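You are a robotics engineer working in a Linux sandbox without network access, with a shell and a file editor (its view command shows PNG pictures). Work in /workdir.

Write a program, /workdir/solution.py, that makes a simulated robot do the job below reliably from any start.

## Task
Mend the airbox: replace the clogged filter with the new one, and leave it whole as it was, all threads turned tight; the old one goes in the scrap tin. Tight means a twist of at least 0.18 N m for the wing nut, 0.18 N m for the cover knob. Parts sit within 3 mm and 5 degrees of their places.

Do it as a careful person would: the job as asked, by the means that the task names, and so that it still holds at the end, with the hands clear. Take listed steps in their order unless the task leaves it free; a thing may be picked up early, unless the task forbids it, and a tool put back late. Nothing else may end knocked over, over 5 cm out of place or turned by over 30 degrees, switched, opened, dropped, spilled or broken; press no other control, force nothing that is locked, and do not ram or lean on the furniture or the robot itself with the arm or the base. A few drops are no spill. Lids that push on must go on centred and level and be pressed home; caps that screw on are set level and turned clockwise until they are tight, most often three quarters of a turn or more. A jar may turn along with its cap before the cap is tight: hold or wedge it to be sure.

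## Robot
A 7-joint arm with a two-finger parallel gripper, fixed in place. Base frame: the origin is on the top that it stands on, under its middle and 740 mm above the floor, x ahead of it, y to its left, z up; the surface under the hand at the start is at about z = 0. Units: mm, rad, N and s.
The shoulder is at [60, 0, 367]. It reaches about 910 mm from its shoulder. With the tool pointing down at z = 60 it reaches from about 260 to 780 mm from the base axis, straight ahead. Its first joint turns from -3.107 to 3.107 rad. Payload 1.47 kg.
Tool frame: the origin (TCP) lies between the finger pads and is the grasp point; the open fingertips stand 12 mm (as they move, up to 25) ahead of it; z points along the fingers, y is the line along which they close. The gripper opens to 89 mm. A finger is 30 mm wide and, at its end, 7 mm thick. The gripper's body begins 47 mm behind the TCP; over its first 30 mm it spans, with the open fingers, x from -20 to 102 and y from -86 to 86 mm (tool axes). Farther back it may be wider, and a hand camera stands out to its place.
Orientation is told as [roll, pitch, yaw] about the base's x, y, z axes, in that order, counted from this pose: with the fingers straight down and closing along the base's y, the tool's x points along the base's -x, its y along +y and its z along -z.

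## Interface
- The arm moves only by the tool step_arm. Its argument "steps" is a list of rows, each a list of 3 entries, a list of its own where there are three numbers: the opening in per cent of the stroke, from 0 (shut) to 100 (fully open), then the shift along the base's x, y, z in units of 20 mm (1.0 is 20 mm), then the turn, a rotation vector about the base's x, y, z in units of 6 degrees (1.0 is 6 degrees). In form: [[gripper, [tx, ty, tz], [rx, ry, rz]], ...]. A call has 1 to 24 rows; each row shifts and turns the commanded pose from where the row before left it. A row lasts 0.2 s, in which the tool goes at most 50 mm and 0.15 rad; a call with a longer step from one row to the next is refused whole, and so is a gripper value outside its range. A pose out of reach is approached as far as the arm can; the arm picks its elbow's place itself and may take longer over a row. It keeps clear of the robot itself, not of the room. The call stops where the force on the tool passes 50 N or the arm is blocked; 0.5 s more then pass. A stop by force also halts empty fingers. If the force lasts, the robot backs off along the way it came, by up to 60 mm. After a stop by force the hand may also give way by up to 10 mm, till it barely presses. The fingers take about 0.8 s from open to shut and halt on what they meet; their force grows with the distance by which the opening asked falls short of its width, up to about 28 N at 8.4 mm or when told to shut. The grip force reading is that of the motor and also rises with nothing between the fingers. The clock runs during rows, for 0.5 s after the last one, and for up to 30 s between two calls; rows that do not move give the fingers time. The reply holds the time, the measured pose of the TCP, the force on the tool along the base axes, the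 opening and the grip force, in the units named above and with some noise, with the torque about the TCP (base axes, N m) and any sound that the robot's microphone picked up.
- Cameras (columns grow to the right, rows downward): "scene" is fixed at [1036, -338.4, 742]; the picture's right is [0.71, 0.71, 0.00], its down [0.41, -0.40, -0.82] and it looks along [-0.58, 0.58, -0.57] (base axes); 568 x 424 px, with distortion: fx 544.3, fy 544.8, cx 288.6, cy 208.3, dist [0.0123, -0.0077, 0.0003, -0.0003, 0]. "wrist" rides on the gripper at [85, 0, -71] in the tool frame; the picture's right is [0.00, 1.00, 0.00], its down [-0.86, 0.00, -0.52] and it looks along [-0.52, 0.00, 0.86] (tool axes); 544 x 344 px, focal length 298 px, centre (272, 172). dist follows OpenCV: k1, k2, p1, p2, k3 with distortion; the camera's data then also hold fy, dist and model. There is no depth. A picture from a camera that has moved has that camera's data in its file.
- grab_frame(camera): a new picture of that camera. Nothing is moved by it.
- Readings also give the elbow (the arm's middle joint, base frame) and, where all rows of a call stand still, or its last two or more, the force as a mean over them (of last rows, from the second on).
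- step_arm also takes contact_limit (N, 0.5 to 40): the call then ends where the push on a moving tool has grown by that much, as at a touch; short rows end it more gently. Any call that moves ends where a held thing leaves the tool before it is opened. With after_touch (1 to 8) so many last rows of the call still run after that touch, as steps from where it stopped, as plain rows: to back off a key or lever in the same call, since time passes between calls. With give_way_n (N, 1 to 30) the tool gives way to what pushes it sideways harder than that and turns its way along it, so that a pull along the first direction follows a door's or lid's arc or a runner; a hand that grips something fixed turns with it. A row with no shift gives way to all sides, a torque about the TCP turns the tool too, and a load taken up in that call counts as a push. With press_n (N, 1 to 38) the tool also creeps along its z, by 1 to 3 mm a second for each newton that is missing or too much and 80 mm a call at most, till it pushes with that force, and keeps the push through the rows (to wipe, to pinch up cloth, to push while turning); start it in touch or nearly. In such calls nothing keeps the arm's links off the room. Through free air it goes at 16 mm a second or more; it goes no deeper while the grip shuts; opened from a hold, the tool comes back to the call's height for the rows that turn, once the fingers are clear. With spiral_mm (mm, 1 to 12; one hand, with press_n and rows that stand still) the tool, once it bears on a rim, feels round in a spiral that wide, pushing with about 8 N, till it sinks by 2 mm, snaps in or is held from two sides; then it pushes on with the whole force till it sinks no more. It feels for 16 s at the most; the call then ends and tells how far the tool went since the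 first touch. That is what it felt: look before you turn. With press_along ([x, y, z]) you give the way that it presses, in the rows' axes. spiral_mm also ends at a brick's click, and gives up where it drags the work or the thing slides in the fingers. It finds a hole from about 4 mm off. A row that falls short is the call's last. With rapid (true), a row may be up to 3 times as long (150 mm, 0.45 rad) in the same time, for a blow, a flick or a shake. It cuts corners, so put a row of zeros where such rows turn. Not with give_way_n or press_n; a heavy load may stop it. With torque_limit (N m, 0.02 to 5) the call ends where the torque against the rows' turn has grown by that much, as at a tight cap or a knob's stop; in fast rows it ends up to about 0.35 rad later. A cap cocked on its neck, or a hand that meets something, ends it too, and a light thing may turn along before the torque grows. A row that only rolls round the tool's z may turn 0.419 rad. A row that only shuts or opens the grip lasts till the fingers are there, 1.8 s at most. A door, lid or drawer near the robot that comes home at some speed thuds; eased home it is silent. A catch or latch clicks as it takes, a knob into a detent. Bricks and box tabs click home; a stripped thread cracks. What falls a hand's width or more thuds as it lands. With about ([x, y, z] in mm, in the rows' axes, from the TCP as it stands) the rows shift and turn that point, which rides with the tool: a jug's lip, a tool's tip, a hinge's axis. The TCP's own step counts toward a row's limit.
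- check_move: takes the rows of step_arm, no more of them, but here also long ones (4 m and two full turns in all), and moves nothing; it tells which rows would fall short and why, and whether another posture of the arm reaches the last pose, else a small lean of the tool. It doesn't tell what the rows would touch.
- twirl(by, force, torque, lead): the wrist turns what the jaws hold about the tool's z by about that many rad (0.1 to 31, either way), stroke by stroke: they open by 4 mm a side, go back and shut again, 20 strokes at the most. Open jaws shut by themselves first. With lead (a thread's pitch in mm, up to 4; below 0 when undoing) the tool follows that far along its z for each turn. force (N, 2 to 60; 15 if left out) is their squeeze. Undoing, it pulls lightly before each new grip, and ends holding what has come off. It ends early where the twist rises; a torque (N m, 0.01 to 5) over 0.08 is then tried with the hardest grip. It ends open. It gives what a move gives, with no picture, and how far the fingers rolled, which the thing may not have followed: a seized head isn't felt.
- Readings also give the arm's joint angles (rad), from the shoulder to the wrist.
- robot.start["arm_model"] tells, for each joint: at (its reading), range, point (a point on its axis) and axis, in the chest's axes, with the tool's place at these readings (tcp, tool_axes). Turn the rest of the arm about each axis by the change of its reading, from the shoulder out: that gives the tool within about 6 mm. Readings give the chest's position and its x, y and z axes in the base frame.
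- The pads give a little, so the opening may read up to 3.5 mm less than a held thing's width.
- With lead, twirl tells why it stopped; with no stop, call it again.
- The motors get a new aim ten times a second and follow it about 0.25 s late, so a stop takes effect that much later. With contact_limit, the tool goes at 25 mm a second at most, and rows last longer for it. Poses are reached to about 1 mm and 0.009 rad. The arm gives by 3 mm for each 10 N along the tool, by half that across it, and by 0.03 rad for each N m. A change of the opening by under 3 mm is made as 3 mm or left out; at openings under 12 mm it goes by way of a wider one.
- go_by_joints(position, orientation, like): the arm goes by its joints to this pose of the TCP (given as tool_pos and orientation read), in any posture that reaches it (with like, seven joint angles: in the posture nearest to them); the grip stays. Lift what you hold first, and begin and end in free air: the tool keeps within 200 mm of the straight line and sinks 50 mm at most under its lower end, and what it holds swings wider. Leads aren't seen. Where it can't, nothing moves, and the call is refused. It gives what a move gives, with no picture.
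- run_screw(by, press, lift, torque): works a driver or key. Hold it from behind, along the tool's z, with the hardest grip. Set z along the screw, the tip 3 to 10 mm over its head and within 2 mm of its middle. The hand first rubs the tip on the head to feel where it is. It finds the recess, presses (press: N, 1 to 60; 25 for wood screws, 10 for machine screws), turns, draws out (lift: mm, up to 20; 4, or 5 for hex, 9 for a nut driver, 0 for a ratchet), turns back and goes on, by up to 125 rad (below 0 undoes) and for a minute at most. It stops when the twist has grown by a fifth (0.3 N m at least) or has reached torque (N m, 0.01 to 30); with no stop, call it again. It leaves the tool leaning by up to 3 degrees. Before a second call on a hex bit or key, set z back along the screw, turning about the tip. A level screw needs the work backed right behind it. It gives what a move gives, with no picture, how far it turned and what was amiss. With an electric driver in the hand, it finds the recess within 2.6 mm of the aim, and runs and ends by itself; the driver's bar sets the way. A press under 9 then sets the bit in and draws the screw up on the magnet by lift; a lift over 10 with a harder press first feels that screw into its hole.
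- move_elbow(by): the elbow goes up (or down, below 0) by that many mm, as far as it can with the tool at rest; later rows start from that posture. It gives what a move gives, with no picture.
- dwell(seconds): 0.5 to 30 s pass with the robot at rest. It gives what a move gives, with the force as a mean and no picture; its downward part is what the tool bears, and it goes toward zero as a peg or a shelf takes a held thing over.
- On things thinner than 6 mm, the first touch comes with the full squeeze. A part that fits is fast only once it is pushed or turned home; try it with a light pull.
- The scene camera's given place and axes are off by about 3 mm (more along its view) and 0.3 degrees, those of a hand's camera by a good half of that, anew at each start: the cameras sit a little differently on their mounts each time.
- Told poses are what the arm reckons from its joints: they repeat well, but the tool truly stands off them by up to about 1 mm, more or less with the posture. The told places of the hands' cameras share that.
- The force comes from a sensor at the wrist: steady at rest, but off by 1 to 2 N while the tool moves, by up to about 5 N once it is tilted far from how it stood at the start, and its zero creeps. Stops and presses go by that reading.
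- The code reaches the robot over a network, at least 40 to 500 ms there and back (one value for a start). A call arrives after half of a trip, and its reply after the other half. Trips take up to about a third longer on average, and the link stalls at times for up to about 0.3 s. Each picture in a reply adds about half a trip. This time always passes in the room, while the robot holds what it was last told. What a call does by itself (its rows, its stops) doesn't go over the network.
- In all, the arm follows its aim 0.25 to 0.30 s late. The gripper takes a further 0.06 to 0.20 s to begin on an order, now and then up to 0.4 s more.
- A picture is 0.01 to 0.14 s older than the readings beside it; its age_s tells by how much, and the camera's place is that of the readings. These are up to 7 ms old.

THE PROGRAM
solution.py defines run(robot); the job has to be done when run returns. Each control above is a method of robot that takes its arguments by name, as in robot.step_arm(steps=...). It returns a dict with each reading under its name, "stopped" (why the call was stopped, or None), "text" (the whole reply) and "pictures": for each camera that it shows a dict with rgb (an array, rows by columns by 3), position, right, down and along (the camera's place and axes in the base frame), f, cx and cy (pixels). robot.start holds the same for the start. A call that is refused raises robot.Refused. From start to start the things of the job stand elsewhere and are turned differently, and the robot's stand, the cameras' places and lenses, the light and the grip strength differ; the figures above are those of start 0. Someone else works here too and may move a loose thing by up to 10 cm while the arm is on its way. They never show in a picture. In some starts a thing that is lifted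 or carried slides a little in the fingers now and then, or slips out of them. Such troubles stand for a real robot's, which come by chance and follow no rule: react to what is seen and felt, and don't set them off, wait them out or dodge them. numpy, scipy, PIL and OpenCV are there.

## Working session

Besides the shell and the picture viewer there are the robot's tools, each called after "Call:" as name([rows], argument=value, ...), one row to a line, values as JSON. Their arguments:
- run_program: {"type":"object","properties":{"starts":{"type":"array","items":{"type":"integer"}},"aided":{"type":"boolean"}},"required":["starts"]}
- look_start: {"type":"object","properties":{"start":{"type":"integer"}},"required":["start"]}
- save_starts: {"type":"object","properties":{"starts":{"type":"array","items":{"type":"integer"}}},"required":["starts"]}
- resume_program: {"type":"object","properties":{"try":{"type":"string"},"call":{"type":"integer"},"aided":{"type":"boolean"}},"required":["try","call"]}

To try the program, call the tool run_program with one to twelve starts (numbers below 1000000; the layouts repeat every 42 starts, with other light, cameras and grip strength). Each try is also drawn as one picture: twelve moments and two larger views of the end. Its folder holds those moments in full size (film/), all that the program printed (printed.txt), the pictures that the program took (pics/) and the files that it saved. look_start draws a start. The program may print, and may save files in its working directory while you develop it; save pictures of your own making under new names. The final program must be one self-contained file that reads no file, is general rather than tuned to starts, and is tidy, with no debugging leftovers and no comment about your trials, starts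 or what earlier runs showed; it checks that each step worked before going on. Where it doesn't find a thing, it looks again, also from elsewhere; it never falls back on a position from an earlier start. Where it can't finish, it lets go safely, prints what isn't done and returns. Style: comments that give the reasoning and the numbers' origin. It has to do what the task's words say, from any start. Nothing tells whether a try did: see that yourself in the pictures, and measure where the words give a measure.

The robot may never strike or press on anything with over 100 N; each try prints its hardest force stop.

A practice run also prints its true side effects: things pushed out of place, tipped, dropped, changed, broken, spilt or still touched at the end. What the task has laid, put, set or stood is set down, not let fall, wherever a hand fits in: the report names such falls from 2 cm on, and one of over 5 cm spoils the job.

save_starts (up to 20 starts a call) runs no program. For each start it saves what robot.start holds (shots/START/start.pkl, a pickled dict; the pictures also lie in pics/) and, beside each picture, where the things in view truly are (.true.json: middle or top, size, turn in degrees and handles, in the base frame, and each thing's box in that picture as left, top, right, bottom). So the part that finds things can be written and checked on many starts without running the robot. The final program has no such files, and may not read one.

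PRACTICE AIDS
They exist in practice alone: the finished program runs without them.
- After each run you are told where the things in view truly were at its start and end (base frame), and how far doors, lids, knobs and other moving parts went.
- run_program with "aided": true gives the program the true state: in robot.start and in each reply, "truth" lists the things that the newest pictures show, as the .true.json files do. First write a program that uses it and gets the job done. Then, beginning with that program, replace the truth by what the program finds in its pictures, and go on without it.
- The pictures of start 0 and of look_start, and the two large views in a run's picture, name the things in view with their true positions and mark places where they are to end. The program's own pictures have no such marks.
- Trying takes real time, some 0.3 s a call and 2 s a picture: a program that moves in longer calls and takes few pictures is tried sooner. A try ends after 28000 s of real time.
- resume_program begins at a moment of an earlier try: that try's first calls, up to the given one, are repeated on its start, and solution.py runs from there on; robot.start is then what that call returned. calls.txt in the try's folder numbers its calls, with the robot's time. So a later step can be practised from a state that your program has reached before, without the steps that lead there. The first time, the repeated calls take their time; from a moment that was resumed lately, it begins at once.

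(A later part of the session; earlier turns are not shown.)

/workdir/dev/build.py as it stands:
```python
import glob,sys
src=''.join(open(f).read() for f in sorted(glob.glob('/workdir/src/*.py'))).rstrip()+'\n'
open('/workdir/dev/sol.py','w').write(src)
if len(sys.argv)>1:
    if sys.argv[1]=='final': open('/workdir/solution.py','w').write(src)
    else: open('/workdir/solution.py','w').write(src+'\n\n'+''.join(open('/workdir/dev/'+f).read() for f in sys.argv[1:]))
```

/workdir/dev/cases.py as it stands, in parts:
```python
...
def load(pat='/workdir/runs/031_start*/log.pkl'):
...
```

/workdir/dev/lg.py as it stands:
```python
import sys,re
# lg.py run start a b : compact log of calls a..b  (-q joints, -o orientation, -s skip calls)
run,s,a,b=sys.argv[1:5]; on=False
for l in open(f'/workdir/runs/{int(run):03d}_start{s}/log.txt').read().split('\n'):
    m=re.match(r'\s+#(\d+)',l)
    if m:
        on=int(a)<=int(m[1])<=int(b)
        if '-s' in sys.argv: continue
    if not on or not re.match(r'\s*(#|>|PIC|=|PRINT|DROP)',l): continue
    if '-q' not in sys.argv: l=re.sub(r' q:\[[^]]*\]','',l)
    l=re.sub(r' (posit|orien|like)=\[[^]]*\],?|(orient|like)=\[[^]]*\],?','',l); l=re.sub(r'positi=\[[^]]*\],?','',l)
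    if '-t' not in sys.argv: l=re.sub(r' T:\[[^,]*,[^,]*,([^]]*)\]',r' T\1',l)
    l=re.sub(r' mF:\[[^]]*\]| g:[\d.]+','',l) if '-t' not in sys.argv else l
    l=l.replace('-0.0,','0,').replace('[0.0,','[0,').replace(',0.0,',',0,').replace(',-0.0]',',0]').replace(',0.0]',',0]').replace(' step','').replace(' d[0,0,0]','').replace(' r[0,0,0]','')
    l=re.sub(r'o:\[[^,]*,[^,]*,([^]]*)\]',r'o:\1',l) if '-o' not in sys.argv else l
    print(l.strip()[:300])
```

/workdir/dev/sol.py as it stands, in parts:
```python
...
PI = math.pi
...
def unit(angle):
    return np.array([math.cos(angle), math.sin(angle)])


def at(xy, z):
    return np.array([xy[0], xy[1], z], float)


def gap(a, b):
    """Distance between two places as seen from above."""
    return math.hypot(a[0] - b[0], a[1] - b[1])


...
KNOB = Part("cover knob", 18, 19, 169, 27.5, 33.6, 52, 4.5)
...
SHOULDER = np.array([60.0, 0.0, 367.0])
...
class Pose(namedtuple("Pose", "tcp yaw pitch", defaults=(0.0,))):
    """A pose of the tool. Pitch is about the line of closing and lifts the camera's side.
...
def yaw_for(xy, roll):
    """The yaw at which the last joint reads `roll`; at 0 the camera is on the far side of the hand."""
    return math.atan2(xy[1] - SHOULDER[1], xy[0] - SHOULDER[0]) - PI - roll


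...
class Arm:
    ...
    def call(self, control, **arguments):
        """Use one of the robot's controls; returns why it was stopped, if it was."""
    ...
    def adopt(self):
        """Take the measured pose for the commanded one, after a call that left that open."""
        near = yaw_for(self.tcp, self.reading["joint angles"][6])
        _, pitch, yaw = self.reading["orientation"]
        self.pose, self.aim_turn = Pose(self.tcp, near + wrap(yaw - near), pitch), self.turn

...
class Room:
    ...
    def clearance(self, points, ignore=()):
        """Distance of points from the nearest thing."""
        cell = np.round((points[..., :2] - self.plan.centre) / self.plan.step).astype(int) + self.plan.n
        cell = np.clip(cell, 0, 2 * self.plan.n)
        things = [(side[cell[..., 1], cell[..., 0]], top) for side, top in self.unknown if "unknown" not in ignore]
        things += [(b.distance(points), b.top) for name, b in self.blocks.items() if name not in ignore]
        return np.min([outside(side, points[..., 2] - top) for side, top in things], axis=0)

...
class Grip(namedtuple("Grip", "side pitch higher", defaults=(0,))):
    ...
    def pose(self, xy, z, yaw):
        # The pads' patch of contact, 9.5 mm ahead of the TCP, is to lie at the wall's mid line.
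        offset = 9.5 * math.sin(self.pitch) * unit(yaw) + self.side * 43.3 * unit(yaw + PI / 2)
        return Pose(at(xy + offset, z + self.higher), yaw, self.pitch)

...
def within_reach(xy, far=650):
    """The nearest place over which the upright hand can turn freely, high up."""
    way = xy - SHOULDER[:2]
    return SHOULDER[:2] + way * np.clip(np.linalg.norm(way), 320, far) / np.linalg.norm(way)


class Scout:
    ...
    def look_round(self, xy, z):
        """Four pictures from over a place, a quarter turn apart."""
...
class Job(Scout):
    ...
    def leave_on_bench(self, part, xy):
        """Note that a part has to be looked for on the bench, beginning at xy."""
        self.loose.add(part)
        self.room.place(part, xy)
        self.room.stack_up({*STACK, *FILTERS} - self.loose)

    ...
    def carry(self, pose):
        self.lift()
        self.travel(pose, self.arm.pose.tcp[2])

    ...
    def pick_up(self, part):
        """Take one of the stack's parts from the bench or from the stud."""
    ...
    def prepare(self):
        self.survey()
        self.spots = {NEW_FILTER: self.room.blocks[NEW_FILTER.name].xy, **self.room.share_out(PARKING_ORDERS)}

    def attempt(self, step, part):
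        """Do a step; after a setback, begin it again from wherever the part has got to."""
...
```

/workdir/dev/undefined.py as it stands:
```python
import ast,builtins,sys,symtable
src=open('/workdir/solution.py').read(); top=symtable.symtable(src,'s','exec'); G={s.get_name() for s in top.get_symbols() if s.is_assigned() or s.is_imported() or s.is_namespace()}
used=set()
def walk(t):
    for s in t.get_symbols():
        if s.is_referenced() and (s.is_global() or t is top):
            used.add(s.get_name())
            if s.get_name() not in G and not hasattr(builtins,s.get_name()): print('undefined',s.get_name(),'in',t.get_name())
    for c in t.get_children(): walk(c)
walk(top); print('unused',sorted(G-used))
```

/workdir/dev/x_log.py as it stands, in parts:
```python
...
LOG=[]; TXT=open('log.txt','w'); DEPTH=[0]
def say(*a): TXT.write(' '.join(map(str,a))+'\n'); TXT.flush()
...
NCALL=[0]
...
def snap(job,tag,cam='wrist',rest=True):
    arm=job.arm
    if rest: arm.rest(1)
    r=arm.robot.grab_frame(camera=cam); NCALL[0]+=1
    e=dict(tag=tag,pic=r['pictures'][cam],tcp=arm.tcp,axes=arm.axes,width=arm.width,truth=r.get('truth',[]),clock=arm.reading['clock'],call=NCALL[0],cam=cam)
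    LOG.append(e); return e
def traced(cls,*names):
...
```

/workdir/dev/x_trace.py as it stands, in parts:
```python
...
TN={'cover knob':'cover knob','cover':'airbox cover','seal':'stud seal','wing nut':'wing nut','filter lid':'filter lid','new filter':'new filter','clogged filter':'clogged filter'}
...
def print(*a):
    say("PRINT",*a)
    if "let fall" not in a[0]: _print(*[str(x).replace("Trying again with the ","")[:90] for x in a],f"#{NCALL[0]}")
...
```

Call:
run_program(starts=[1,2,4,6,7,8,11,13,15,18,21,26], aided=true)

```text
start 1: the program ran to its end; ended at 899 s after 536 calls; force stops 0; side effects: air clogged was dropped, not set down; picture: runs/042_start1/film.png
truly, at the start (base frame, mm): new filter middle [144.0, -488.0, 23.0], turned 30.0 degrees; airbox cover middle [290.0, -630.0, 117.0], turned -90.0 degrees; cover knob middle [290.0, -630.0, 178.0], turned -90.0 degrees; air scrap top [200.0, -789.0, 4.0], turned -122.0 degrees
truly, at the end (base frame, mm): new filter middle [144.0, -488.0, 23.0], turned 30.0 degrees; filter lid middle [-11.0, -502.0, 12.0], turned -90.0 degrees; stud seal middle [80.0, -690.0, 6.0], turned -89.0 degrees; airbox cover middle [300.0, -441.0, 51.0], turned -105.0 degrees; wing nut middle [39.0, -602.0, 10.0], turned -16.0 degrees; cover knob middle [111.0, -631.0, 10.0], turned 135.0 degrees; clogged filter middle [185.0, -828.0, 43.0], turned 11.0 degrees; air scrap top [200.0, -790.0, 4.0], turned -122.0 degrees; scrap tin middle [200.0, -790.0, 14.0], turned -122.0 degrees; rocker arm middle [98.0, -930.0, 7.0], turned -102.0 degrees; leaflet middle [525.0, -657.0, 133.0], turned -82.0 degrees
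clogged filter: the arm cannot reach a pose that it needs. #301
clogged filter: the arm cannot reach a pose that it needs. #329
clogged filter: the arm cannot reach a pose that it needs. #357
clogged filter: the arm cannot reach a pose that it needs. #385
clogged filter: the arm cannot reach a pose that it needs. #413
clogged filter: the arm cannot reach a pose that it needs. #441
clogged filter: the arm cannot reach a pose that it needs. #470
clogged filter: the arm cannot reach a pose that it needs. #499
Giving up: the arm cannot reach a pose that it needs. Not done: put the clogged filter in  #528

start 2: the program ran to its end; ended at 892 s after 552 calls; force stops 0; side effects: air clogged was dropped, not set down; picture: runs/042_start2/film.png
truly, at the start (base frame, mm): new filter middle [304.0, 142.0, 23.0], turned 132.0 degrees; airbox cover middle [480.0, 240.0, 117.0], turned 0.0 degrees; cover knob middle [480.0, 240.0, 178.0], turned 0.0 degrees; air scrap top [688.0, 250.0, 4.0], turned 11.0 degrees
truly, at the end (base frame, mm): new filter middle [304.0, 142.0, 23.0], turned 132.0 degrees; filter lid middle [209.0, 359.0, 12.0], turned 0.0 degrees; stud seal middle [299.0, 310.0, 6.0], turned -60.0 degrees; airbox cover middle [620.0, 51.0, 51.0], turned 0.0 degrees; wing nut middle [460.0, -30.0, 10.0], turned 134.0 degrees; cover knob middle [450.0, 70.0, 10.0], turned -164.0 degrees; clogged filter middle [559.0, 330.0, 58.0], turned -72.0 degrees; air scrap top [688.0, 250.0, 4.0], turned 11.0 degrees; leaflet middle [523.0, 471.0, 133.0], turned -5.0 degrees; scrap tin middle [688.0, 250.0, 14.0], turned 11.0 degrees
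clogged filter: the arm cannot reach a pose that it needs. #308
clogged filter: the arm cannot reach a pose that it needs. #338
clogged filter: the arm cannot reach a pose that it needs. #370
clogged filter: the arm cannot reach a pose that it needs. #400
clogged filter: the arm cannot reach a pose that it needs. #431
clogged filter: something is in the hand's way. #460
clogged filter: the arm cannot reach a pose that it needs. #493
clogged filter: the arm cannot reach a pose that it needs. #524
Giving up: something is in the hand's way. Not done: put the clogged filter in the tin, fi #551

start 4: the program ran to its end; ended at 852 s after 608 calls; force stops 0; side effects: none; picture: runs/042_start4/film.png
truly, at the start (base frame, mm): new filter middle [250.0, 249.0, 23.0], turned 149.0 degrees; airbox cover middle [430.0, 240.0, 117.0], turned 0.0 degrees; cover knob middle [430.0, 240.0, 178.0], turned 0.0 degrees; air scrap top [637.0, 239.0, 4.0], turned -22.0 degrees
truly, at the end (base frame, mm): new filter middle [250.0, 249.0, 23.0], turned 149.0 degrees; filter lid middle [490.0, -60.0, 12.0], turned -150.0 degrees; stud seal middle [570.0, 101.0, 6.0], turned 13.0 degrees; airbox cover middle [360.0, 40.0, 51.0], turned -15.0 degrees; wing nut middle [571.0, 20.0, 10.0], turned 117.0 degrees; cover knob middle [511.0, 71.0, 10.0], turned 134.0 degrees; clogged filter middle [120.0, 351.0, 23.0], turned -158.0 degrees; air scrap top [638.0, 239.0, 4.0], turned -22.0 degrees; vent plug middle [-5.0, 208.0, 9.0], turned 0.0 degrees; gear cover middle [-100.0, 295.0, 23.0], turned 0.0 degrees; leaflet middle [452.0, 472.0, 133.0], turned 1.0 degrees
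clogged filter: the arm cannot reach a pose that it needs. #367
clogged filter: the arm cannot reach a pose that it needs. #397
clogged filter: the arm cannot reach a pose that it needs. #427
clogged filter: the arm cannot reach a pose that it needs. #457
clogged filter: the arm cannot reach a pose that it needs. #487
clogged filter: the arm cannot reach a pose that it needs. #517
clogged filter: the arm cannot reach a pose that it needs. #547
clogged filter: the arm cannot reach a pose that it needs. #577
Giving up: the arm cannot reach a pose that it needs. Not done: put the clogged filter in  #607

start 6: the program ran to its end; ended at 2337 s after 1338 calls; force stops 0; side effects: none; picture: runs/042_start6/film.png
truly, at the start (base frame, mm): new filter middle [219.0, -344.0, 23.0], turned 175.0 degrees; airbox cover middle [290.0, -530.0, 117.0], turned -90.0 degrees; cover knob middle [290.0, -530.0, 178.0], turned -90.0 degrees; air scrap top [282.0, -784.0, 4.0], turned -68.0 degrees; vent plug middle [258.0, -95.0, 9.0], turned -90.0 degrees; gear cover middle [345.0, 0.0, 23.0], turned -90.0 degrees; oil seal middle [258.0, -40.0, 4.0], turned -90.0 degrees
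truly, at the end (base frame, mm): airbox cover middle [290.0, -530.0, 117.0], turned -91.0 degrees; cover knob middle [290.0, -530.0, 178.0], turned -9.0 degrees; clogged filter middle [290.0, -792.0, 27.0], turned -153.0 degrees; air scrap top [283.0, -786.0, 4.0], turned -68.0 degrees; scrap tin middle [283.0, -786.0, 14.0], turned -68.0 degrees; leaflet middle [555.0, -753.0, 133.0], turned -88.0 degrees
new filter: the new filter was missed. #508
filter lid: the filter lid has been moved. #599
filter lid: something is in the hand's way. #637
cover: it slipped out of the fingers. #909
cover knob: it slipped out of the fingers. #1041
The airbox is mended, and the clogged filter is in the tin. #1335

start 7: the program ran to its end; ended at 1913 s after 1071 calls; force stops 0; side effects: air clogged was dropped, not set down; air element was dropped, not set down; air cover was dropped, not set down; picture: runs/042_start7/film.png
truly, at the start (base frame, mm): new filter middle [59.0, 394.0, 23.0], turned 141.0 degrees; airbox cover middle [170.0, 509.0, 117.0], turned 45.0 degrees; cover knob middle [170.0, 509.0, 178.0], turned 45.0 degrees; air scrap top [367.0, 640.0, 4.0], turned 36.0 degrees
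truly, at the end (base frame, mm): airbox cover middle [170.0, 510.0, 117.0], turned -150.0 degrees; cover knob middle [170.0, 509.0, 178.0], turned -101.0 degrees; clogged filter middle [370.0, 634.0, 27.0], turned 49.0 degrees; air scrap top [367.0, 640.0, 4.0], turned 36.0 degrees; leaflet middle [49.0, 715.0, 133.0], turned 44.0 degrees; scrap tin middle [367.0, 640.0, 14.0], turned 36.0 degrees
cover: it slipped out of the fingers. #100
new filter: something is in the hand's way. #448
cover: the fingers do not pass over the cover. #791
cover: it slipped out of the fingers. #856
cover: the cover does not go on. #905
cover: it slipped out of the fingers. #905
cover: the fingers do not pass over the cover. #917
The airbox is mended, and the clogged filter is in the tin. #1067

start 8: the program ran to its end; ended at 2140 s after 1294 calls; force stops 0; side effects: none; picture: runs/042_start8/film.png
truly, at the start (base frame, mm): new filter middle [306.0, 186.0, 23.0], turned 4.0 degrees; airbox cover middle [480.0, 240.0, 117.0], turned 0.0 degrees; cover knob middle [480.0, 240.0, 178.0], turned 0.0 degrees; air scrap top [653.0, 231.0, 4.0], turned -9.0 degrees
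truly, at the end (base frame, mm): new filter middle [481.0, 241.0, 89.0], turned -118.0 degrees; filter lid middle [589.0, 22.0, 12.0], turned 45.0 degrees; airbox cover middle [419.0, 39.0, 51.0], turned 0.0 degrees; wing nut middle [682.0, 69.0, 10.0], turned 116.0 degrees; cover knob middle [662.0, 50.0, 10.0], turned 152.0 degrees; clogged filter middle [648.0, 230.0, 27.0], turned -21.0 degrees; air scrap top [653.0, 231.0, 4.0], turned -9.0 degrees; rocker arm middle [780.0, 48.0, 7.0], turned -12.0 degrees; scrap tin middle [653.0, 231.0, 14.0], turned -9.0 degrees
filter lid: the filter lid was not found. #647
filter lid: the filter lid was missed. #655
filter lid: the filter lid was not found. #806
filter lid: the filter lid was missed. #814
filter lid: the filter lid was not found. #966
filter lid: the filter lid was missed. #974
filter lid: the filter lid was not found. #1137
filter lid: the filter lid was missed. #1147
Giving up: the filter lid was not found. Not done: put on the filter lid, put on the wing  #1293

start 11: the program ran to its end; ended at 1880 s after 997 calls; force stops 0; side effects: none; picture: runs/042_start11/film.png
truly, at the start (base frame, mm): new filter middle [198.0, 247.0, 23.0], turned 12.0 degrees; airbox cover middle [380.0, 240.0, 117.0], turned 0.0 degrees; cover knob middle [380.0, 240.0, 178.0], turned 0.0 degrees; air scrap top [600.0, 207.0, 4.0], turned 17.0 degrees
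truly, at the end (base frame, mm): airbox cover middle [381.0, 240.0, 117.0], turned 12.0 degrees; cover knob middle [380.0, 240.0, 178.0], turned -142.0 degrees; clogged filter middle [605.0, 212.0, 27.0], turned -171.0 degrees; air scrap top [600.0, 207.0, 4.0], turned 17.0 degrees; scrap tin middle [600.0, 207.0, 14.0], turned 17.0 degrees; leaflet middle [588.0, 491.0, 133.0], turned -5.0 degrees
cover: it slipped out of the fingers. #103
clogged filter: the clogged filter has been moved. #409
filter lid: it slipped out of the fingers. #626
The airbox is mended, and the clogged filter is in the tin. #994

start 13: the program ran to its end; ended at 2369 s after 1396 calls; force stops 0; side effects: none; picture: runs/042_start13/film.png
truly, at the start (base frame, mm): new filter middle [269.0, 189.0, 23.0], turned 109.0 degrees; airbox cover middle [430.0, 290.0, 117.0], turned 0.0 degrees; cover knob middle [430.0, 290.0, 178.0], turned 0.0 degrees; air scrap top [617.0, 279.0, 4.0], turned 6.0 degrees; leaflet middle [502.0, 523.0, 133.0], turned -9.0 degrees; scrap tin middle [617.0, 279.0, 14.0], turned 6.0 degrees
truly, at the end (base frame, mm): new filter middle [430.0, 291.0, 89.0], turned -172.0 degrees; filter lid middle [528.0, 155.0, 15.0], turned 151.0 degrees; stud seal middle [582.0, 108.0, 6.0], turned -55.0 degrees; airbox cover middle [409.0, 89.0, 51.0], turned -14.0 degrees; wing nut middle [199.0, 391.0, 10.0], turned 149.0 degrees; cover knob middle [259.0, 341.0, 10.0], turned -118.0 degrees; clogged filter middle [615.0, 278.0, 27.0], turned 129.0 degrees; air scrap top [617.0, 280.0, 4.0], turned 6.0 degrees; leaflet middle [502.0, 523.0, 133.0], turned -9.0 degrees; scrap tin middle [617.0, 280.0, 14.0], turned 6.0 degrees
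new filter: it slipped out of the fingers. #482
filter lid: the filter lid was not found. #726
filter lid: the filter lid was missed. #735
filter lid: the filter lid was not found. #902
filter lid: the filter lid was missed. #910
filter lid: the filter lid has been moved. #1057
filter lid: the filter lid was not found. #1217
filter lid: the filter lid was missed. #1226
filter lid: the filter lid was not found. #1386
Giving up: the filter lid was missed. Not done: put on the filter lid, put on the wing nut #1394

start 15: the program ran to its end; ended at 1599 s after 957 calls; force stops 0; side effects: air clogged was dropped, not set down; picture: runs/042_start15/film.png
truly, at the start (base frame, mm): new filter middle [248.0, 366.0, 23.0], turned 88.0 degrees; airbox cover middle [241.0, 580.0, 117.0], turned 45.0 degrees; cover knob middle [241.0, 580.0, 178.0], turned 45.0 degrees; air scrap top [449.0, 584.0, 4.0], turned 32.0 degrees
truly, at the end (base frame, mm): airbox cover middle [240.0, 581.0, 117.0], turned -18.0 degrees; cover knob middle [241.0, 580.0, 178.0], turned 141.0 degrees; clogged filter middle [448.0, 583.0, 27.0], turned -4.0 degrees; air scrap top [450.0, 585.0, 4.0], turned 31.0 degrees; leaflet middle [145.0, 834.0, 133.0], turned 50.0 degrees; scrap tin middle [450.0, 585.0, 14.0], turned 31.0 degrees
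clogged filter: the clogged filter has been moved. #378
cover: the fingers do not pass over the cover. #816
The airbox is mended, and the clogged filter is in the tin. #956

start 18: the program ran to its end; ended at 1615 s after 884 calls; force stops 0; side effects: air clogged was dropped, not set down; picture: runs/042_start18/film.png
truly, at the start (base frame, mm): new filter middle [186.0, -423.0, 23.0], turned 39.0 degrees; airbox cover middle [290.0, -530.0, 117.0], turned -90.0 degrees; cover knob middle [290.0, -530.0, 178.0], turned -90.0 degrees; air scrap top [255.0, -741.0, 4.0], turned -112.0 degrees; leaflet middle [521.0, -552.0, 133.0], turned -95.0 degrees; gear cover middle [345.0, 0.0, 23.0], turned -90.0 degrees
truly, at the end (base frame, mm): airbox cover middle [290.0, -531.0, 117.0], turned -96.0 degrees; cover knob middle [290.0, -530.0, 178.0], turned -161.0 degrees; clogged filter middle [259.0, -756.0, 27.0], turned -125.0 degrees; air scrap top [255.0, -741.0, 4.0], turned -113.0 degrees; leaflet middle [521.0, -552.0, 133.0], turned -95.0 degrees; scrap tin middle [255.0, -741.0, 14.0], turned -113.0 degrees
wing nut: it slipped out of the fingers. #225
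cover: the fingers do not pass over the cover. #700
cover: the cover has been moved. #765
The airbox is mended, and the clogged filter is in the tin. #882

start 21: the program ran to its end; ended at 2390 s after 1449 calls; force stops 0; side effects: air element was dropped, not set down; air clogged was dropped, not set down; air lid was dropped, not set down; picture: runs/042_start21/film.png
truly, at the start (base frame, mm): new filter middle [271.0, -87.0, 23.0], turned 174.0 degrees; airbox cover middle [474.0, -63.0, 117.0], turned -45.0 degrees; cover knob middle [474.0, -63.0, 178.0], turned -45.0 degrees; air scrap top [658.0, -209.0, 4.0], turned -17.0 degrees
truly, at the end (base frame, mm): new filter middle [475.0, -63.0, 89.0], turned 120.0 degrees; filter lid middle [353.0, -229.0, 12.0], turned -15.0 degrees; airbox cover middle [374.0, 127.0, 51.0], turned -45.0 degrees; wing nut middle [414.0, -294.0, 10.0], turned 42.0 degrees; cover knob middle [474.0, -244.0, 10.0], turned 16.0 degrees; clogged filter middle [663.0, -207.0, 27.0], turned -93.0 degrees; air scrap top [658.0, -209.0, 4.0], turned -17.0 degrees; rocker arm middle [550.0, -411.0, 7.0], turned -57.0 degrees; scrap tin middle [658.0, -209.0, 14.0], turned -17.0 degrees
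new filter: something is in the hand's way. #447
new filter: something is in the hand's way. #474
filter lid: the filter lid was not found. #748
filter lid: the filter lid was missed. #757
filter lid: the filter lid was not found. #926
filter lid: the filter lid was missed. #938
filter lid: the filter lid was not found. #1090
filter lid: the filter lid was missed. #1102
filter lid: the filter lid was not found. #1267
filter lid: the filter lid was missed. #1277
Giving up: the filter lid was not found. Not done: put on the filter lid, put on the wing  #1446

start 26: the program ran to its end; ended at 1347 s after 822 calls; force stops 0; side effects: air clogged was dropped, not set down; picture: runs/042_start26/film.png
truly, at the start (base frame, mm): new filter middle [277.0, 306.0, 23.0], turned 37.0 degrees; airbox cover middle [170.0, 509.0, 117.0], turned 45.0 degrees; cover knob middle [170.0, 509.0, 178.0], turned 45.0 degrees; air scrap top [342.0, 625.0, 4.0], turned 53.0 degrees
truly, at the end (base frame, mm): airbox cover middle [170.0, 510.0, 117.0], turned 15.0 degrees; cover knob middle [170.0, 509.0, 178.0], turned -36.0 degrees; clogged filter middle [347.0, 611.0, 27.0], turned 128.0 degrees; air scrap top [342.0, 626.0, 4.0], turned 53.0 degrees; leaflet middle [146.0, 791.0, 133.0], turned 40.0 degrees; scrap tin middle [342.0, 626.0, 14.0], turned 53.0 degrees
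new filter: the new filter has been moved. #308
filter lid: the filter lid does not go on. #469
filter lid: it slipped out of the fingers. #473
cover: the fingers do not pass over the cover. #680
The airbox is mended, and the clogged filter is in the tin. #820
```

```bash
cd /workdir; for s in 8 13 21; do echo "== $s"; grep -h "DROP\|lean_of ('filter lid" runs/042_start$s/log.txt | cut -c1-130 | head -14; done; python3 dev/lg.py 42 4 325 370 -o -q | cut -c1-220 | tail -32
```

```text
== 8
DROP clogged filter hand [564.0, 242.0, 263.0] fall 217 r 83 -> [531.0, 242.0, 126.0] tilt 79 moved 33 #268
DROP new filter hand [419.0, 232.0, 264.0] fall 218 r 63 -> [205.0, 254.0, 23.0] tilt 180 moved 215 #417
DROP filter lid hand [490.0, 207.0, 234.0] fall 198 r 35 -> [589.0, 22.0, 12.0] tilt 179 moved 209 #502
   = lean_of ('filter lid', 0.06, [499.0, 225.0, 122.0], [0.54, -0.32, 0.78])
   = lean_of ('filter lid', 0.05, [538.0, 209.0, 178.0], [0.88, -0.45, 0.13])
   = lean_of ('filter lid', 0.06, [584.0, 46.0, 47.0], [-0.39, 0.61, 0.69])
   = lean_of ('filter lid', 0.08, [589.0, 25.0, 24.0], [-0.08, 0.12, 0.99])
   = lean_of ('filter lid', 0.06, [397.0, 25.0, 82.0], [0.07, 0.05, 1.0])
   = lean_of ('filter lid', 0.08, [575.0, 54.0, 47.0], [-0.08, 0.09, 0.99])
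   = lean_of ('filter lid', 0.07, [590.0, 24.0, 24.0], [-0.03, 0.04, 1.0])
   = lean_of ('filter lid', 0.18, [563.0, 57.0, 56.0], [-0.65, 0.74, 0.18])
   = lean_of ('filter lid', 0.09, [589.0, 25.0, 22.0], [-0.17, 0.14, 0.98])
   = lean_of ('filter lid', 0.07, [590.0, 23.0, 24.0], [-0.01, 0.03, 1.0])
   = lean_of ('filter lid', 0.09, [459.0, 237.0, 111.0], [-0.65, -0.24, 0.72])
== 13
DROP clogged filter hand [503.0, 293.0, 263.0] fall 217 r 74 -> [448.0, 295.0, 148.0] tilt 79 moved 55 #283
DROP new filter hand [288.0, 228.0, 264.0] fall 218 r 155 -> [166.0, -31.0, 23.0] tilt 0 moved 287 #436
DROP new filter hand [206.0, -46.0, 161.0] fall 115 r 405 -> [230.0, -30.0, 23.0] tilt 0 moved 29 #486
DROP filter lid hand [448.0, 258.0, 234.0] fall 198 r 38 -> [528.0, 155.0, 15.0] tilt 168 moved 130 #557
   = lean_of ('filter lid', 0.07, [527.0, 155.0, 27.0], [-0.06, -0.09, 0.99])
   = lean_of ('filter lid', 0.08, [526.0, 155.0, 28.0], [-0.08, -0.09, 0.99])
   = lean_of ('filter lid', 0.07, [527.0, 155.0, 27.0], [-0.05, -0.11, 0.99])
   = lean_of ('filter lid', 0.22, [409.0, 117.0, 120.0], [-0.02, 0.0, 1.0])
   = lean_of ('filter lid', 0.05, [445.0, 157.0, 164.0], [-0.99, 0.14, 0.03])
   = lean_of ('filter lid', 0.17, [525.0, 155.0, 22.0], [-0.24, 0.03, 0.97])
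   = lean_of ('filter lid', 0.08, [526.0, 155.0, 28.0], [-0.09, -0.1, 0.99])
   = lean_of ('filter lid', 0.07, [527.0, 155.0, 28.0], [-0.05, -0.08, 1.0])
   = lean_of ('filter lid', 0.2, [514.0, 168.0, 37.0], [-0.23, 0.02, 0.97])
   = lean_of ('filter lid', 0.08, [526.0, 155.0, 27.0], [-0.11, -0.07, 0.99])
== 21
DROP clogged filter hand [494.0, -95.0, 264.0] fall 218 r 37 -> [520.0, -76.0, 127.0] tilt 67 moved 33 #268
DROP new filter hand [350.0, -118.0, 264.0] fall 218 r 134 -> [216.0, -67.0, 58.0] tilt 90 moved 144 #407
DROP filter lid hand [451.0, -94.0, 234.0] fall 197 r 38 -> [353.0, -229.0, 12.0] tilt 180 moved 166 #583
   = lean_of ('filter lid', 0.11, [352.0, -229.0, 24.0], [0.02, -0.0, 1.0])
   = lean_of ('filter lid', 0.11, [352.0, -229.0, 24.0], [0.01, 0.0, 1.0])
   = lean_of ('filter lid', 0.11, [352.0, -229.0, 24.0], [0.02, 0.01, 1.0])
   = lean_of ('filter lid', 0.12, [353.0, -229.0, 23.0], [0.02, 0.03, 1.0])
   = lean_of ('filter lid', 0.12, [353.0, -224.0, 24.0], [0.03, 0.22, 0.98])
   = lean_of ('filter lid', 0.11, [352.0, -228.0, 24.0], [0.0, 0.06, 1.0])
   = lean_of ('filter lid', 0.11, [352.0, -229.0, 24.0], [0.02, -0.01, 1.0])
   = lean_of ('filter lid', 0.08, [353.0, -229.0, 24.0], [0.01, 0.01, 1.0])
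   = lean_of ('filter lid', 0.08, [352.0, -229.0, 24.0], [0.01, 0.01, 1.0])
   = lean_of ('filter lid', 0.09, [353.0, -229.0, 24.0], [0.02, -0.01, 1.0])
   = lean_of ('filter lid', 0.08, [352.0, -229.0, 24.0], [0.01, 0.03, 1.0])
#344 580 n7 g47 d[9.9,0.3,-0.3] r[-0.19,-0.2,-0.52]  p:[145.1,308.7,240.0] o:[-0.005,-0.002,2.096] F:[-0.2,-0.3,-0.1] T0.01 w:42.0 q:[0.077,0.586,1.578,2.236,2.436,-1.033,-0.031]
#345 581 go_b   p:[145.2,308.6,240.0] o:[-0.005,-0.002,2.096] F:[-0.2,-0.3,-0.1] T0.02 w:42.0 q:[0.077,0.588,1.578,2.236,2.436,-1.033,-0.03]
#346 582 go_b   p:[145.2,308.6,239.9] o:[-0.005,-0.002,2.096] F:[-0.2,-0.4,-0.1] T0.0 w:42.0 q:[0.077,0.588,1.578,2.236,2.436,-1.033,-0.03]
#347 583 go_b   p:[145.2,308.6,239.9] o:[-0.005,-0.002,2.096] F:[-0.1,-0.4,-0.1] T0.01 w:42.0 q:[0.077,0.588,1.578,2.236,2.436,-1.033,-0.03]
#348 584 go_b   p:[145.2,308.6,239.9] o:[-0.005,-0.002,2.096] F:[-0.2,-0.5,-0.1] T0.0 w:42.0 q:[0.077,0.588,1.578,2.236,2.436,-1.033,-0.03]
#349 584 go_b   p:[145.2,308.6,239.9] o:[-0.005,-0.002,2.096] F:[-0.2,-0.5,-0.2] T0.0 w:42.0 q:[0.077,0.588,1.578,2.236,2.436,-1.033,-0.03]
#350 586 n1 g100  p:[145.2,308.6,239.9] o:[-0.003,-0.002,2.096] T0.01 w:88.8 q:[0.077,0.588,1.578,2.236,2.436,-1.033,-0.03]
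#351 587 n1 g100  p:[145.2,308.6,239.9] o:[-0.003,-0.002,2.096] T0.01 w:88.8 q:[0.077,0.588,1.578,2.236,2.436,-1.033,-0.03]
PIC 21 sight/lay_flat/search_askew/viewpoints/look_at new filter:[250, 249, 23]y149t0 filter lid:[490, -60, 12]y-150t0 stud seal:[570, 101, 6]y13t0 airbox cover:[360, 40, 51]y-15t0 wing nut:[571, 20, 10]y117t0 cover knob
= part_scores ('clogged filter', 1.0, [120.0, 351.0])
#353 588 n2 g100 d[0,0,60.1]  p:[145.2,308.6,300.2] o:[-0.002,-0.002,2.096] F:[-0.4,-0.2,-0.5] T0.01 w:88.8 q:[-0.024,0.581,1.733,2.136,2.515,-1.187,-0.093]
#354 591 n13 g100 r[0,0,4.7]  p:[143.7,308.3,299.5] o:[0.005,0.001,-0.707] F:[-0.1,-0.5,-0.2] T0.01 w:88.8 q:[0.188,1.237,1.963,2.239,2.068,-1.649,-3.06] out of reach,approached as far as the arm can:row 10 (row 10:joint
#355 592 go_b   p:[143.8,308.2,299.5] o:[0.005,0,-0.712] F:[-0.3,-0.4,-0.1] T0.01 w:88.8 q:[0.188,1.234,1.962,2.239,2.07,-1.648,-3.056]
#356 593 go_b   p:[143.8,308.2,299.5] o:[0.005,0,-0.712] F:[-0.1,-0.5,-0.1] T0.01 w:88.8 q:[0.188,1.234,1.962,2.239,2.07,-1.648,-3.056]
#357 594 go_b   p:[143.8,308.2,299.5] o:[0.005,0,-0.712] F:[-0.2,-0.5,-0.2] T0.01 w:88.8 q:[0.188,1.234,1.962,2.239,2.07,-1.648,-3.056]
#358 594 go_b   p:[143.8,308.2,299.5] o:[0.005,0,-0.712] F:[-0.1,-0.6,-0.2] T0.01 w:88.8 q:[0.188,1.234,1.962,2.239,2.07,-1.648,-3.056]
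#359 595 go_b   p:[143.8,308.2,299.5] o:[0.005,0,-0.712] F:[-0.1,-0.5,-0.1] T0.01 w:88.8 q:[0.188,1.234,1.962,2.239,2.07,-1.648,-3.056]
#360 596 n6 g100 d[-11.9,21.2,0.2] r[0,0,0.66]  p:[142.8,308.5,299.5] o:[0.005,0,-0.703] F:[-0.2,-0.4,-0.1] T0.01 w:88.8 q:[0.192,1.236,1.962,2.239,2.068,-1.649,-3.061] out of reach,approached as far as the arm can:row 1
#361 597 n2 g100  p:[142.9,308.5,299.5] o:[0.005,0,-0.703] T0.01 w:88.8 q:[0.192,1.236,1.962,2.239,2.068,-1.649,-3.061]
#362 598 n6 g100 d[-11.0,20.9,0.2] r[0,0,0.65]  p:[141.6,308.4,298.5] o:[0.005,0,-0.695] F:[-0.2,-0.2,0.1] T0.01 w:88.8 q:[0.194,1.236,1.96,2.244,2.068,-1.648,-3.065] out of reach,approached as far as the arm can:row 1 (
#363 599 n2 g100  p:[141.7,308.5,298.5] o:[0.005,0,-0.695] T0.01 w:88.8 q:[0.194,1.236,1.96,2.244,2.068,-1.648,-3.065]
#364 600 n5 g100 d[-9.8,20.9,1.2] r[0,0,0.65]  p:[141.7,308.5,298.5] o:[0.005,0,-0.695] F:[-0.3,-0.3,0.1] T0.01 w:88.8 q:[0.194,1.236,1.96,2.244,2.068,-1.646,-3.065] out of reach,approached as far as the arm can:row 1 (r
#365 601 n2 g100  p:[141.7,308.5,298.5] o:[0.005,0,-0.695] T0.01 w:88.8 q:[0.194,1.236,1.96,2.244,2.068,-1.648,-3.065]
#366 602 n5 g100 d[-9.8,20.9,1.2] r[0,0,0.65]  p:[140.0,307.8,298.5] o:[0.014,0.002,-0.686] F:[-0.1,-0.5,0] T0.01 w:88.8 q:[0.194,1.234,1.965,2.255,2.065,-1.642,-3.065] out of reach,approached as far as the arm can:row 1
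#367 603 n2 g100  p:[140.0,307.9,298.5] o:[0.014,0.002,-0.686] T0.0 w:88.8 q:[0.194,1.234,1.965,2.255,2.065,-1.642,-3.065]
PRINT Trying again with the clogged filter: the arm cannot reach a pose that it needs.
> scrap clogged filter #367
>> sight clogged filter #367
>>> lay_flat clogged filter #367
#368 606 n9 g100 r[0,0,-3.49]  p:[139.9,308.6,298.3] o:[0.013,0.002,2.108] F:[0,-0.5,-0.1] T0.01 w:88.8 q:[-0.024,0.332,1.571,2.098,2.775,-1.082,-0.38]
#369 607 go_b   p:[139.9,308.1,298.3] o:[0.014,0.002,2.112] F:[0,-0.4,-0.2] T0.0 w:88.8 q:[-0.023,0.471,1.663,2.117,2.634,-1.133,-0.225]
#370 608 go_b   p:[139.8,307.9,298.0] o:[0.014,0.002,2.11] F:[0.1,-0.5,0] T0.0 w:88.8 q:[-0.021,0.483,1.672,2.121,2.62,-1.14,-0.208]
```

```bash
cd /workdir && grep -h "DROP\|lean_of" runs/042_start4/log.txt | head -3; python3 dev/lg.py 42 4 288 344 -o -q | grep -v "^PIC\|^=" | sed -E 's/ F:\[[^]]*\]//; s/ T-?[0-9.]+//' | cut -c1-200
```

```text
DROP clogged filter hand [589.0, 245.0, 263.0] fall 217 r 159 -> [646.0, 269.0, 62.0] tilt 90 moved 62 #272
   = lean_of ('clogged filter', 0.58, [630.0, 260.0, 57.0], [-0.75, -0.66, -0.04])
   = lean_of ('clogged filter', 0.73, [631.0, 257.0, 63.0], [-0.75, -0.66, 0.0])
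#288 485 n5 g100 r[0,0,1.57]  p:[540.5,180.7,299.9] o:[-0.002,0.002,-0.426] w:88.8 q:[0.148,0.173,0.223,1.913,-0.044,1.061,-2.325]
#289 486 n1 g100  p:[540.4,180.9,299.8] o:[-0.002,0.002,-0.429] w:88.8 q:[0.15,0.173,0.223,1.913,-0.044,1.061,-2.32]
#291 499 n6 g100 r[0,0,-1.99]  p:[540.5,181.7,300.2] o:[-0.001,-0.002,-2.422] w:88.8 q:[0.279,0.171,0.087,1.911,-0.016,1.061,-0.347]
#292 501 n4 g100 d[119.4,43.7,-59.8]  p:[660.3,224.4,240.1] o:[-0.002,-0.004,-2.418] w:88.8 q:[0.302,0.672,0.08,1.344,-0.054,1.131,-0.337]
#293 503 n8 g100 d[-24.2,-21.0,0] r[0.68,-0.77,0]  p:[635.2,203.8,239.8] o:[0.003,1.032,-2.423] w:88.8 q:[-0.85,1.037,1.346,2.288,0.524,-0.508,-1.501]
#294 504 go_b   p:[635.3,203.5,239.9] o:[0.002,1.035,-2.424] w:88.8 q:[-0.866,1.175,1.45,2.246,0.726,-0.576,-1.791]
#295 506 go_b   p:[635.3,203.6,239.9] o:[0.002,1.033,-2.424] w:88.8 q:[-0.867,1.21,1.475,2.234,0.77,-0.597,-1.857]
#296 506 go_b   p:[635.3,203.6,239.8] o:[0.002,1.033,-2.423] w:88.8 q:[-0.867,1.23,1.489,2.229,0.789,-0.609,-1.892]
#297 507 go_b   p:[635.3,203.6,239.8] o:[0.004,1.033,-2.423] w:88.8 q:[-0.867,1.23,1.489,2.229,0.789,-0.609,-1.89]
#298 508 go_b   p:[635.3,203.6,239.8] o:[0.002,1.033,-2.423] w:88.8 q:[-0.867,1.23,1.489,2.229,0.789,-0.609,-1.89]
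#299 510 n1 g47  p:[635.3,203.6,239.7] o:[0.002,1.033,-2.423] w:41.6 q:[-0.867,1.23,1.489,2.229,0.789,-0.609,-1.89]
#300 515 n24 g47 d[0,0,-118.1] contac=4 p:[635.6,203.5,122.4] o:[0.002,1.033,-2.424] w:41.6 q:[-0.829,1.562,1.309,2.178,0.452,-0.675,-1.918]
#301 518 n11 g47 d[0,0,-54.1] contac=4 p:[635.0,203.3,68.3] o:[0.002,1.033,-2.424] w:41.6 q:[-0.822,1.7,1.237,2.114,0.325,-0.663,-1.944]
#302 519 n1 g47 d[0.4,0.1,0]  p:[635.0,203.2,68.2] o:[0.002,1.033,-2.423] w:41.6 q:[-0.824,1.7,1.237,2.114,0.325,-0.663,-1.944]
>>>> close_on clogged filter #302
#303 521 n7 g47 d[24.2,21.3,0] contac=4 p:[660.4,224.6,68.6] o:[0.004,1.033,-2.423] w:41.6 q:[-0.716,1.682,1.248,1.993,0.346,-0.634,-1.916]
#304 523 n1 g0  p:[660.3,224.8,68.5] o:[0.004,1.033,-2.421] w:28.0 q:[-0.714,1.684,1.248,1.995,0.344,-0.635,-1.916]
#305 528 n24 g0 d[0,0,118.8] contac=15 p:[660.0,225.0,186.0] o:[0.005,1.033,-2.421] w:28.0 q:[-0.738,1.372,1.382,2.101,0.642,-0.63,-1.887]
#306 533 n21 g0 d[0,0,103.9] contac=15 p:[659.9,225.2,289.0] o:[0.007,1.032,-2.419] w:28.0 q:[-0.773,1.021,1.477,2.084,0.984,-0.489,-1.894]
>>>> park #306
#307 535 n7 g0 d[-178.3,27.5,0] r[-0.3,0.43,-0.24]  p:[481.2,251.9,288.4] o:[0.005,0.504,-2.658] w:28.0 q:[-0.536,0.707,1.58,2.066,1.881,-0.939,-2.005]
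#308 536 n2 g0  p:[481.4,252.4,288.9] o:[0.003,0.504,-2.658] w:28.0 q:[-0.536,0.709,1.581,2.065,1.883,-0.937,-2.005]
#309 537 n1 g0 d[0,-0.1,1.6]  p:[481.5,252.1,290.7] o:[0.003,0.504,-2.658] w:28.0 q:[-0.538,0.709,1.585,2.061,1.887,-0.942,-2.011]
#310 538 go_b   p:[481.5,252.1,290.6] o:[0.003,0.504,-2.658] w:28.0 q:[-0.538,0.709,1.585,2.061,1.887,-0.941,-2.011]
#311 539 go_b   p:[481.5,252.2,290.6] o:[0.003,0.504,-2.658] w:28.0 q:[-0.538,0.709,1.585,2.061,1.887,-0.941,-2.011]
#312 540 go_b   p:[481.5,252.1,290.6] o:[0.003,0.504,-2.658] w:28.0 q:[-0.538,0.709,1.585,2.061,1.887,-0.941,-2.011]
#313 541 go_b   p:[481.5,252.1,290.6] o:[0.003,0.504,-2.658] w:28.0 q:[-0.538,0.709,1.585,2.061,1.887,-0.941,-2.011]
#314 542 go_b   p:[481.5,252.2,290.6] o:[0.003,0.504,-2.658] w:28.0 q:[-0.538,0.695,1.576,2.059,1.899,-0.929,-2.018]
#315 544 n7 g0 d[-178.4,27.6,-0.1] r[-0.18,0.49,-0.24]  p:[302.5,279.2,290.8] o:[-0.002,-0.016,-2.899] w:28.0 q:[-0.213,0.74,1.559,1.958,2.377,-1.281,-1.772]
#316 545 go_b   p:[303.0,279.4,290.8] o:[-0.002,-0.016,-2.899] w:28.0 q:[-0.213,0.74,1.559,1.957,2.375,-1.281,-1.773]
#317 546 go_b   p:[303.0,279.4,290.8] o:[-0.002,-0.016,-2.899] w:28.0 q:[-0.213,0.74,1.559,1.957,2.375,-1.281,-1.773]
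#318 547 go_b   p:[303.0,279.3,290.7] o:[-0.002,-0.016,-2.899] w:28.0 q:[-0.213,0.757,1.571,1.96,2.36,-1.293,-1.758]
#319 548 go_b   p:[303.0,279.4,290.8] o:[-0.002,-0.016,-2.899] w:28.0 q:[-0.213,0.757,1.571,1.96,2.361,-1.293,-1.758]
#320 548 go_b   p:[302.9,279.4,290.7] o:[-0.002,-0.016,-2.899] w:28.0 q:[-0.215,0.775,1.583,1.962,2.346,-1.304,-1.744]
#321 550 n7 g0 d[-178.1,27.8,-0.2] r[-0.07,0.52,-0.24]  p:[124.6,307.1,291.4] o:[0,-0.539,-3.14] w:28.0 q:[-0.065,0.904,1.607,2.03,2.749,-1.192,-1.424]
#322 551 go_b   p:[124.3,307.2,291.0] o:[0,-0.541,-3.14] w:28.0 q:[-0.065,0.922,1.62,2.032,2.733,-1.196,-1.405]
#323 552 go_b   p:[124.3,307.2,291.5] o:[0,-0.543,-3.14] w:28.0 q:[-0.063,0.942,1.635,2.033,2.712,-1.204,-1.382]
#324 553 go_b   p:[124.1,307.3,291.3] o:[0,-0.541,-3.138] w:28.0 q:[-0.061,0.967,1.651,2.037,2.69,-1.213,-1.354]
#325 554 go_b   p:[124.2,307.3,291.3] o:[0,-0.541,-3.138] w:28.0 q:[-0.059,0.986,1.663,2.039,2.67,-1.222,-1.333]
#326 555 go_b   p:[124.1,307.2,291.3] o:[0,-0.541,-3.14] w:28.0 q:[-0.058,1.005,1.676,2.042,2.653,-1.229,-1.312]
>>>>> set_down #326
#327 557 n6 g0 d[0.7,0,-172.3]  p:[124.6,307.7,118.9] o:[0,-0.541,-3.138] w:28.0 q:[0.063,1.189,1.306,2.135,2.354,-0.946,-1.339]
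#328 558 go_b   p:[124.6,307.6,119.0] o:[0,-0.541,-3.14] w:28.0 q:[0.063,1.189,1.306,2.135,2.356,-0.946,-1.339]
#329 559 go_b   p:[124.6,307.8,119.1] o:[0,-0.541,-3.14] w:28.0 q:[0.058,1.204,1.319,2.138,2.337,-0.956,-1.319]
#330 560 go_b   p:[124.9,307.7,118.8] o:[0,-0.541,-3.14] w:28.0 q:[0.052,1.216,1.326,2.14,2.323,-0.965,-1.309]
#331 561 go_b   p:[124.6,307.7,119.0] o:[0,-0.541,-3.138] w:28.0 q:[0.052,1.218,1.328,2.142,2.321,-0.965,-1.307]
#332 562 go_b   p:[124.5,307.7,119.2] o:[0,-0.541,-3.138] w:28.0 q:[0.047,1.234,1.34,2.143,2.304,-0.977,-1.29]
#333 565 n14 g0 d[0,0,-65.2] contac=4 p:[124.3,307.6,52.7] o:[0,-0.541,-3.14] w:28.0 q:[0.11,1.323,1.194,2.103,2.189,-0.894,-1.306]
#334 567 n18 g0 d[0,0,-26.0] contac=3 p:[124.5,307.7,46.3] o:[-0.002,-0.539,-3.138] w:28.0 q:[0.115,1.332,1.18,2.098,2.175,-0.885,-1.306] stopped in row 8:TOUCH
#335 568 n1 g47  p:[124.5,307.7,46.3] o:[-0.002,-0.539,-3.138] w:42.0 q:[0.115,1.332,1.18,2.098,2.175,-0.885,-1.306]
#336 570 n2 g47 d[0,0,35.0]  p:[124.6,307.9,80.9] o:[-0.002,-0.539,-3.138] w:42.0 q:[0.082,1.283,1.257,2.129,2.231,-0.927,-1.293]
#337 571 n4 g47 d[0,0,158.8]  p:[124.3,307.3,239.9] o:[-0.002,-0.539,-3.138] w:42.0 q:[-0.037,1.121,1.623,2.114,2.503,-1.169,-1.25]
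#338 573 n7 g47 d[10.4,0.4,0] r[-0.07,-0.26,-0.53]  p:[135.3,308.2,240.0] o:[-0.002,-0.274,2.62] w:42.0 q:[-0.171,0.714,1.689,2.279,2.541,-0.909,-0.749]
#339 574 go_b   p:[135.4,308.1,240.2] o:[0.002,-0.28,2.618] w:42.0 q:[-0.14,0.92,1.772,2.314,2.335,-1.03,-0.532]
#340 575 go_b   p:[135.4,308.1,240.3] o:[0,-0.278,2.618] w:42.0 q:[-0.14,0.918,1.772,2.314,2.337,-1.028,-0.532]
#341 576 go_b   p:[135.4,308.1,240.3] o:[0,-0.278,2.618] w:42.0 q:[-0.14,0.918,1.772,2.314,2.337,-1.028,-0.532]
#342 577 go_b   p:[135.4,308.1,240.3] o:[0,-0.278,2.618] w:42.0 q:[-0.14,0.918,1.772,2.314,2.337,-1.028,-0.532]
#343 578 go_b   p:[135.4,308.1,240.3] o:[0.002,-0.278,2.618] w:42.0 q:[-0.14,0.918,1.772,2.314,2.337,-1.028,-0.532]
#344 580 n7 g47 d[9.9,0.3,-0.3] r[-0.19,-0.2,-0.52]  p:[145.1,308.7,240.0] o:[-0.005,-0.002,2.096] w:42.0 q:[0.077,0.586,1.578,2.236,2.436,-1.033,-0.031]
```

```bash
cd /workdir
cat > dev/x_drop6.py <<'EOF'
# ======== development: how far does the knob roll when it is let fall on its way?
import random
traced(Job,'turn_over','look_closely')
_lie=lie_of
def lie_of(views,part,xy,floor):
    r=_lie(views,part,xy,floor); t=[x for x in LOG[-1]['truth'] if x['name']==TN[part.name]]
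    say('LIE',part.name,xy.round().tolist(),floor,'->',r and (r.xy.round().tolist(),round(math.degrees(r.tilt)),round(math.degrees(r.azimuth))),'true',t and (t[0]['centre'],t[0]['tilt']),f'#{NCALL[0]}'); return r
TRIES=5
def _run(robot):
    job=Job(robot); job.prepare(); arm=job.arm; random.seed(int(job.axis.sum()*1e5))
    dirs=[a for a in np.arange(36)*PI/18 if job.room.clearance(at(job.axis+180*unit(a),0))>45 and 300<gap(job.axis+180*unit(a),SHOULDER)<720]
    def drop(part):
        job.pick_up(part); job.carry(Pose(at(job.axis,0),yaw_for(job.axis,0)))
        a=random.choice(dirs); r=random.uniform(20,180); goal=arm.pose._replace(tcp=arm.pose.tcp+at(180*unit(a),0))
        rows=[[0 if 30*(i+2)<r else 60,(at(30*unit(a),0)/20).tolist(),[0,0,0]] for i in range(6)]
        arm.held=None; arm.grip=60; arm.call('step_arm',steps=rows); arm.adopt(); job.leave_on_bench(part,job.axis+r*unit(a)); job.fallen.add(part)
        robot.dwell(seconds=3); NCALL[0]+=1
        t=[x for c in ('scene','wrist') for x in snap(job,'slip',c,False)['truth'] if x['name']=='cover knob']
        if not t:
            n=len(LOG); job.look_round(within_reach(job.axis,600),400); t=[x for e in LOG[n:] for x in e['truth'] if x['name']=='cover knob']
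        say('ROLL',*job.axis.round(),round(a,2),round(r),*(t[0]['centre']+[t[0]['tilt']] if t else ['unseen']),f'#{NCALL[0]}')
    try:
        for k in range(6):
            job.attempt(drop,KNOB); job.attempt(job.take_off,KNOB)
            if KNOB not in job.loose: break
    except (Setback,Trouble) as e: print('lost',k,e)
EOF
python3 dev/build.py x_log.py x_trace.py x_drop6.py && python3 dev/undefined.py; python3 - <<'EOF'
import pickle
L=pickle.load(open('/workdir/runs/042_start4/log.pkl','rb')); print(L[3]['truth'][:1])
EOF
```

```text
unused ['STK']
[{'name': 'new filter', 'centre': [250.0, 249.0, 23.0], 'size': [116.0, 116.0, 46.0], 'yaw': 149.0, 'tilt': 0, 'foot_top_z': [0.0, 46.0]}]
```

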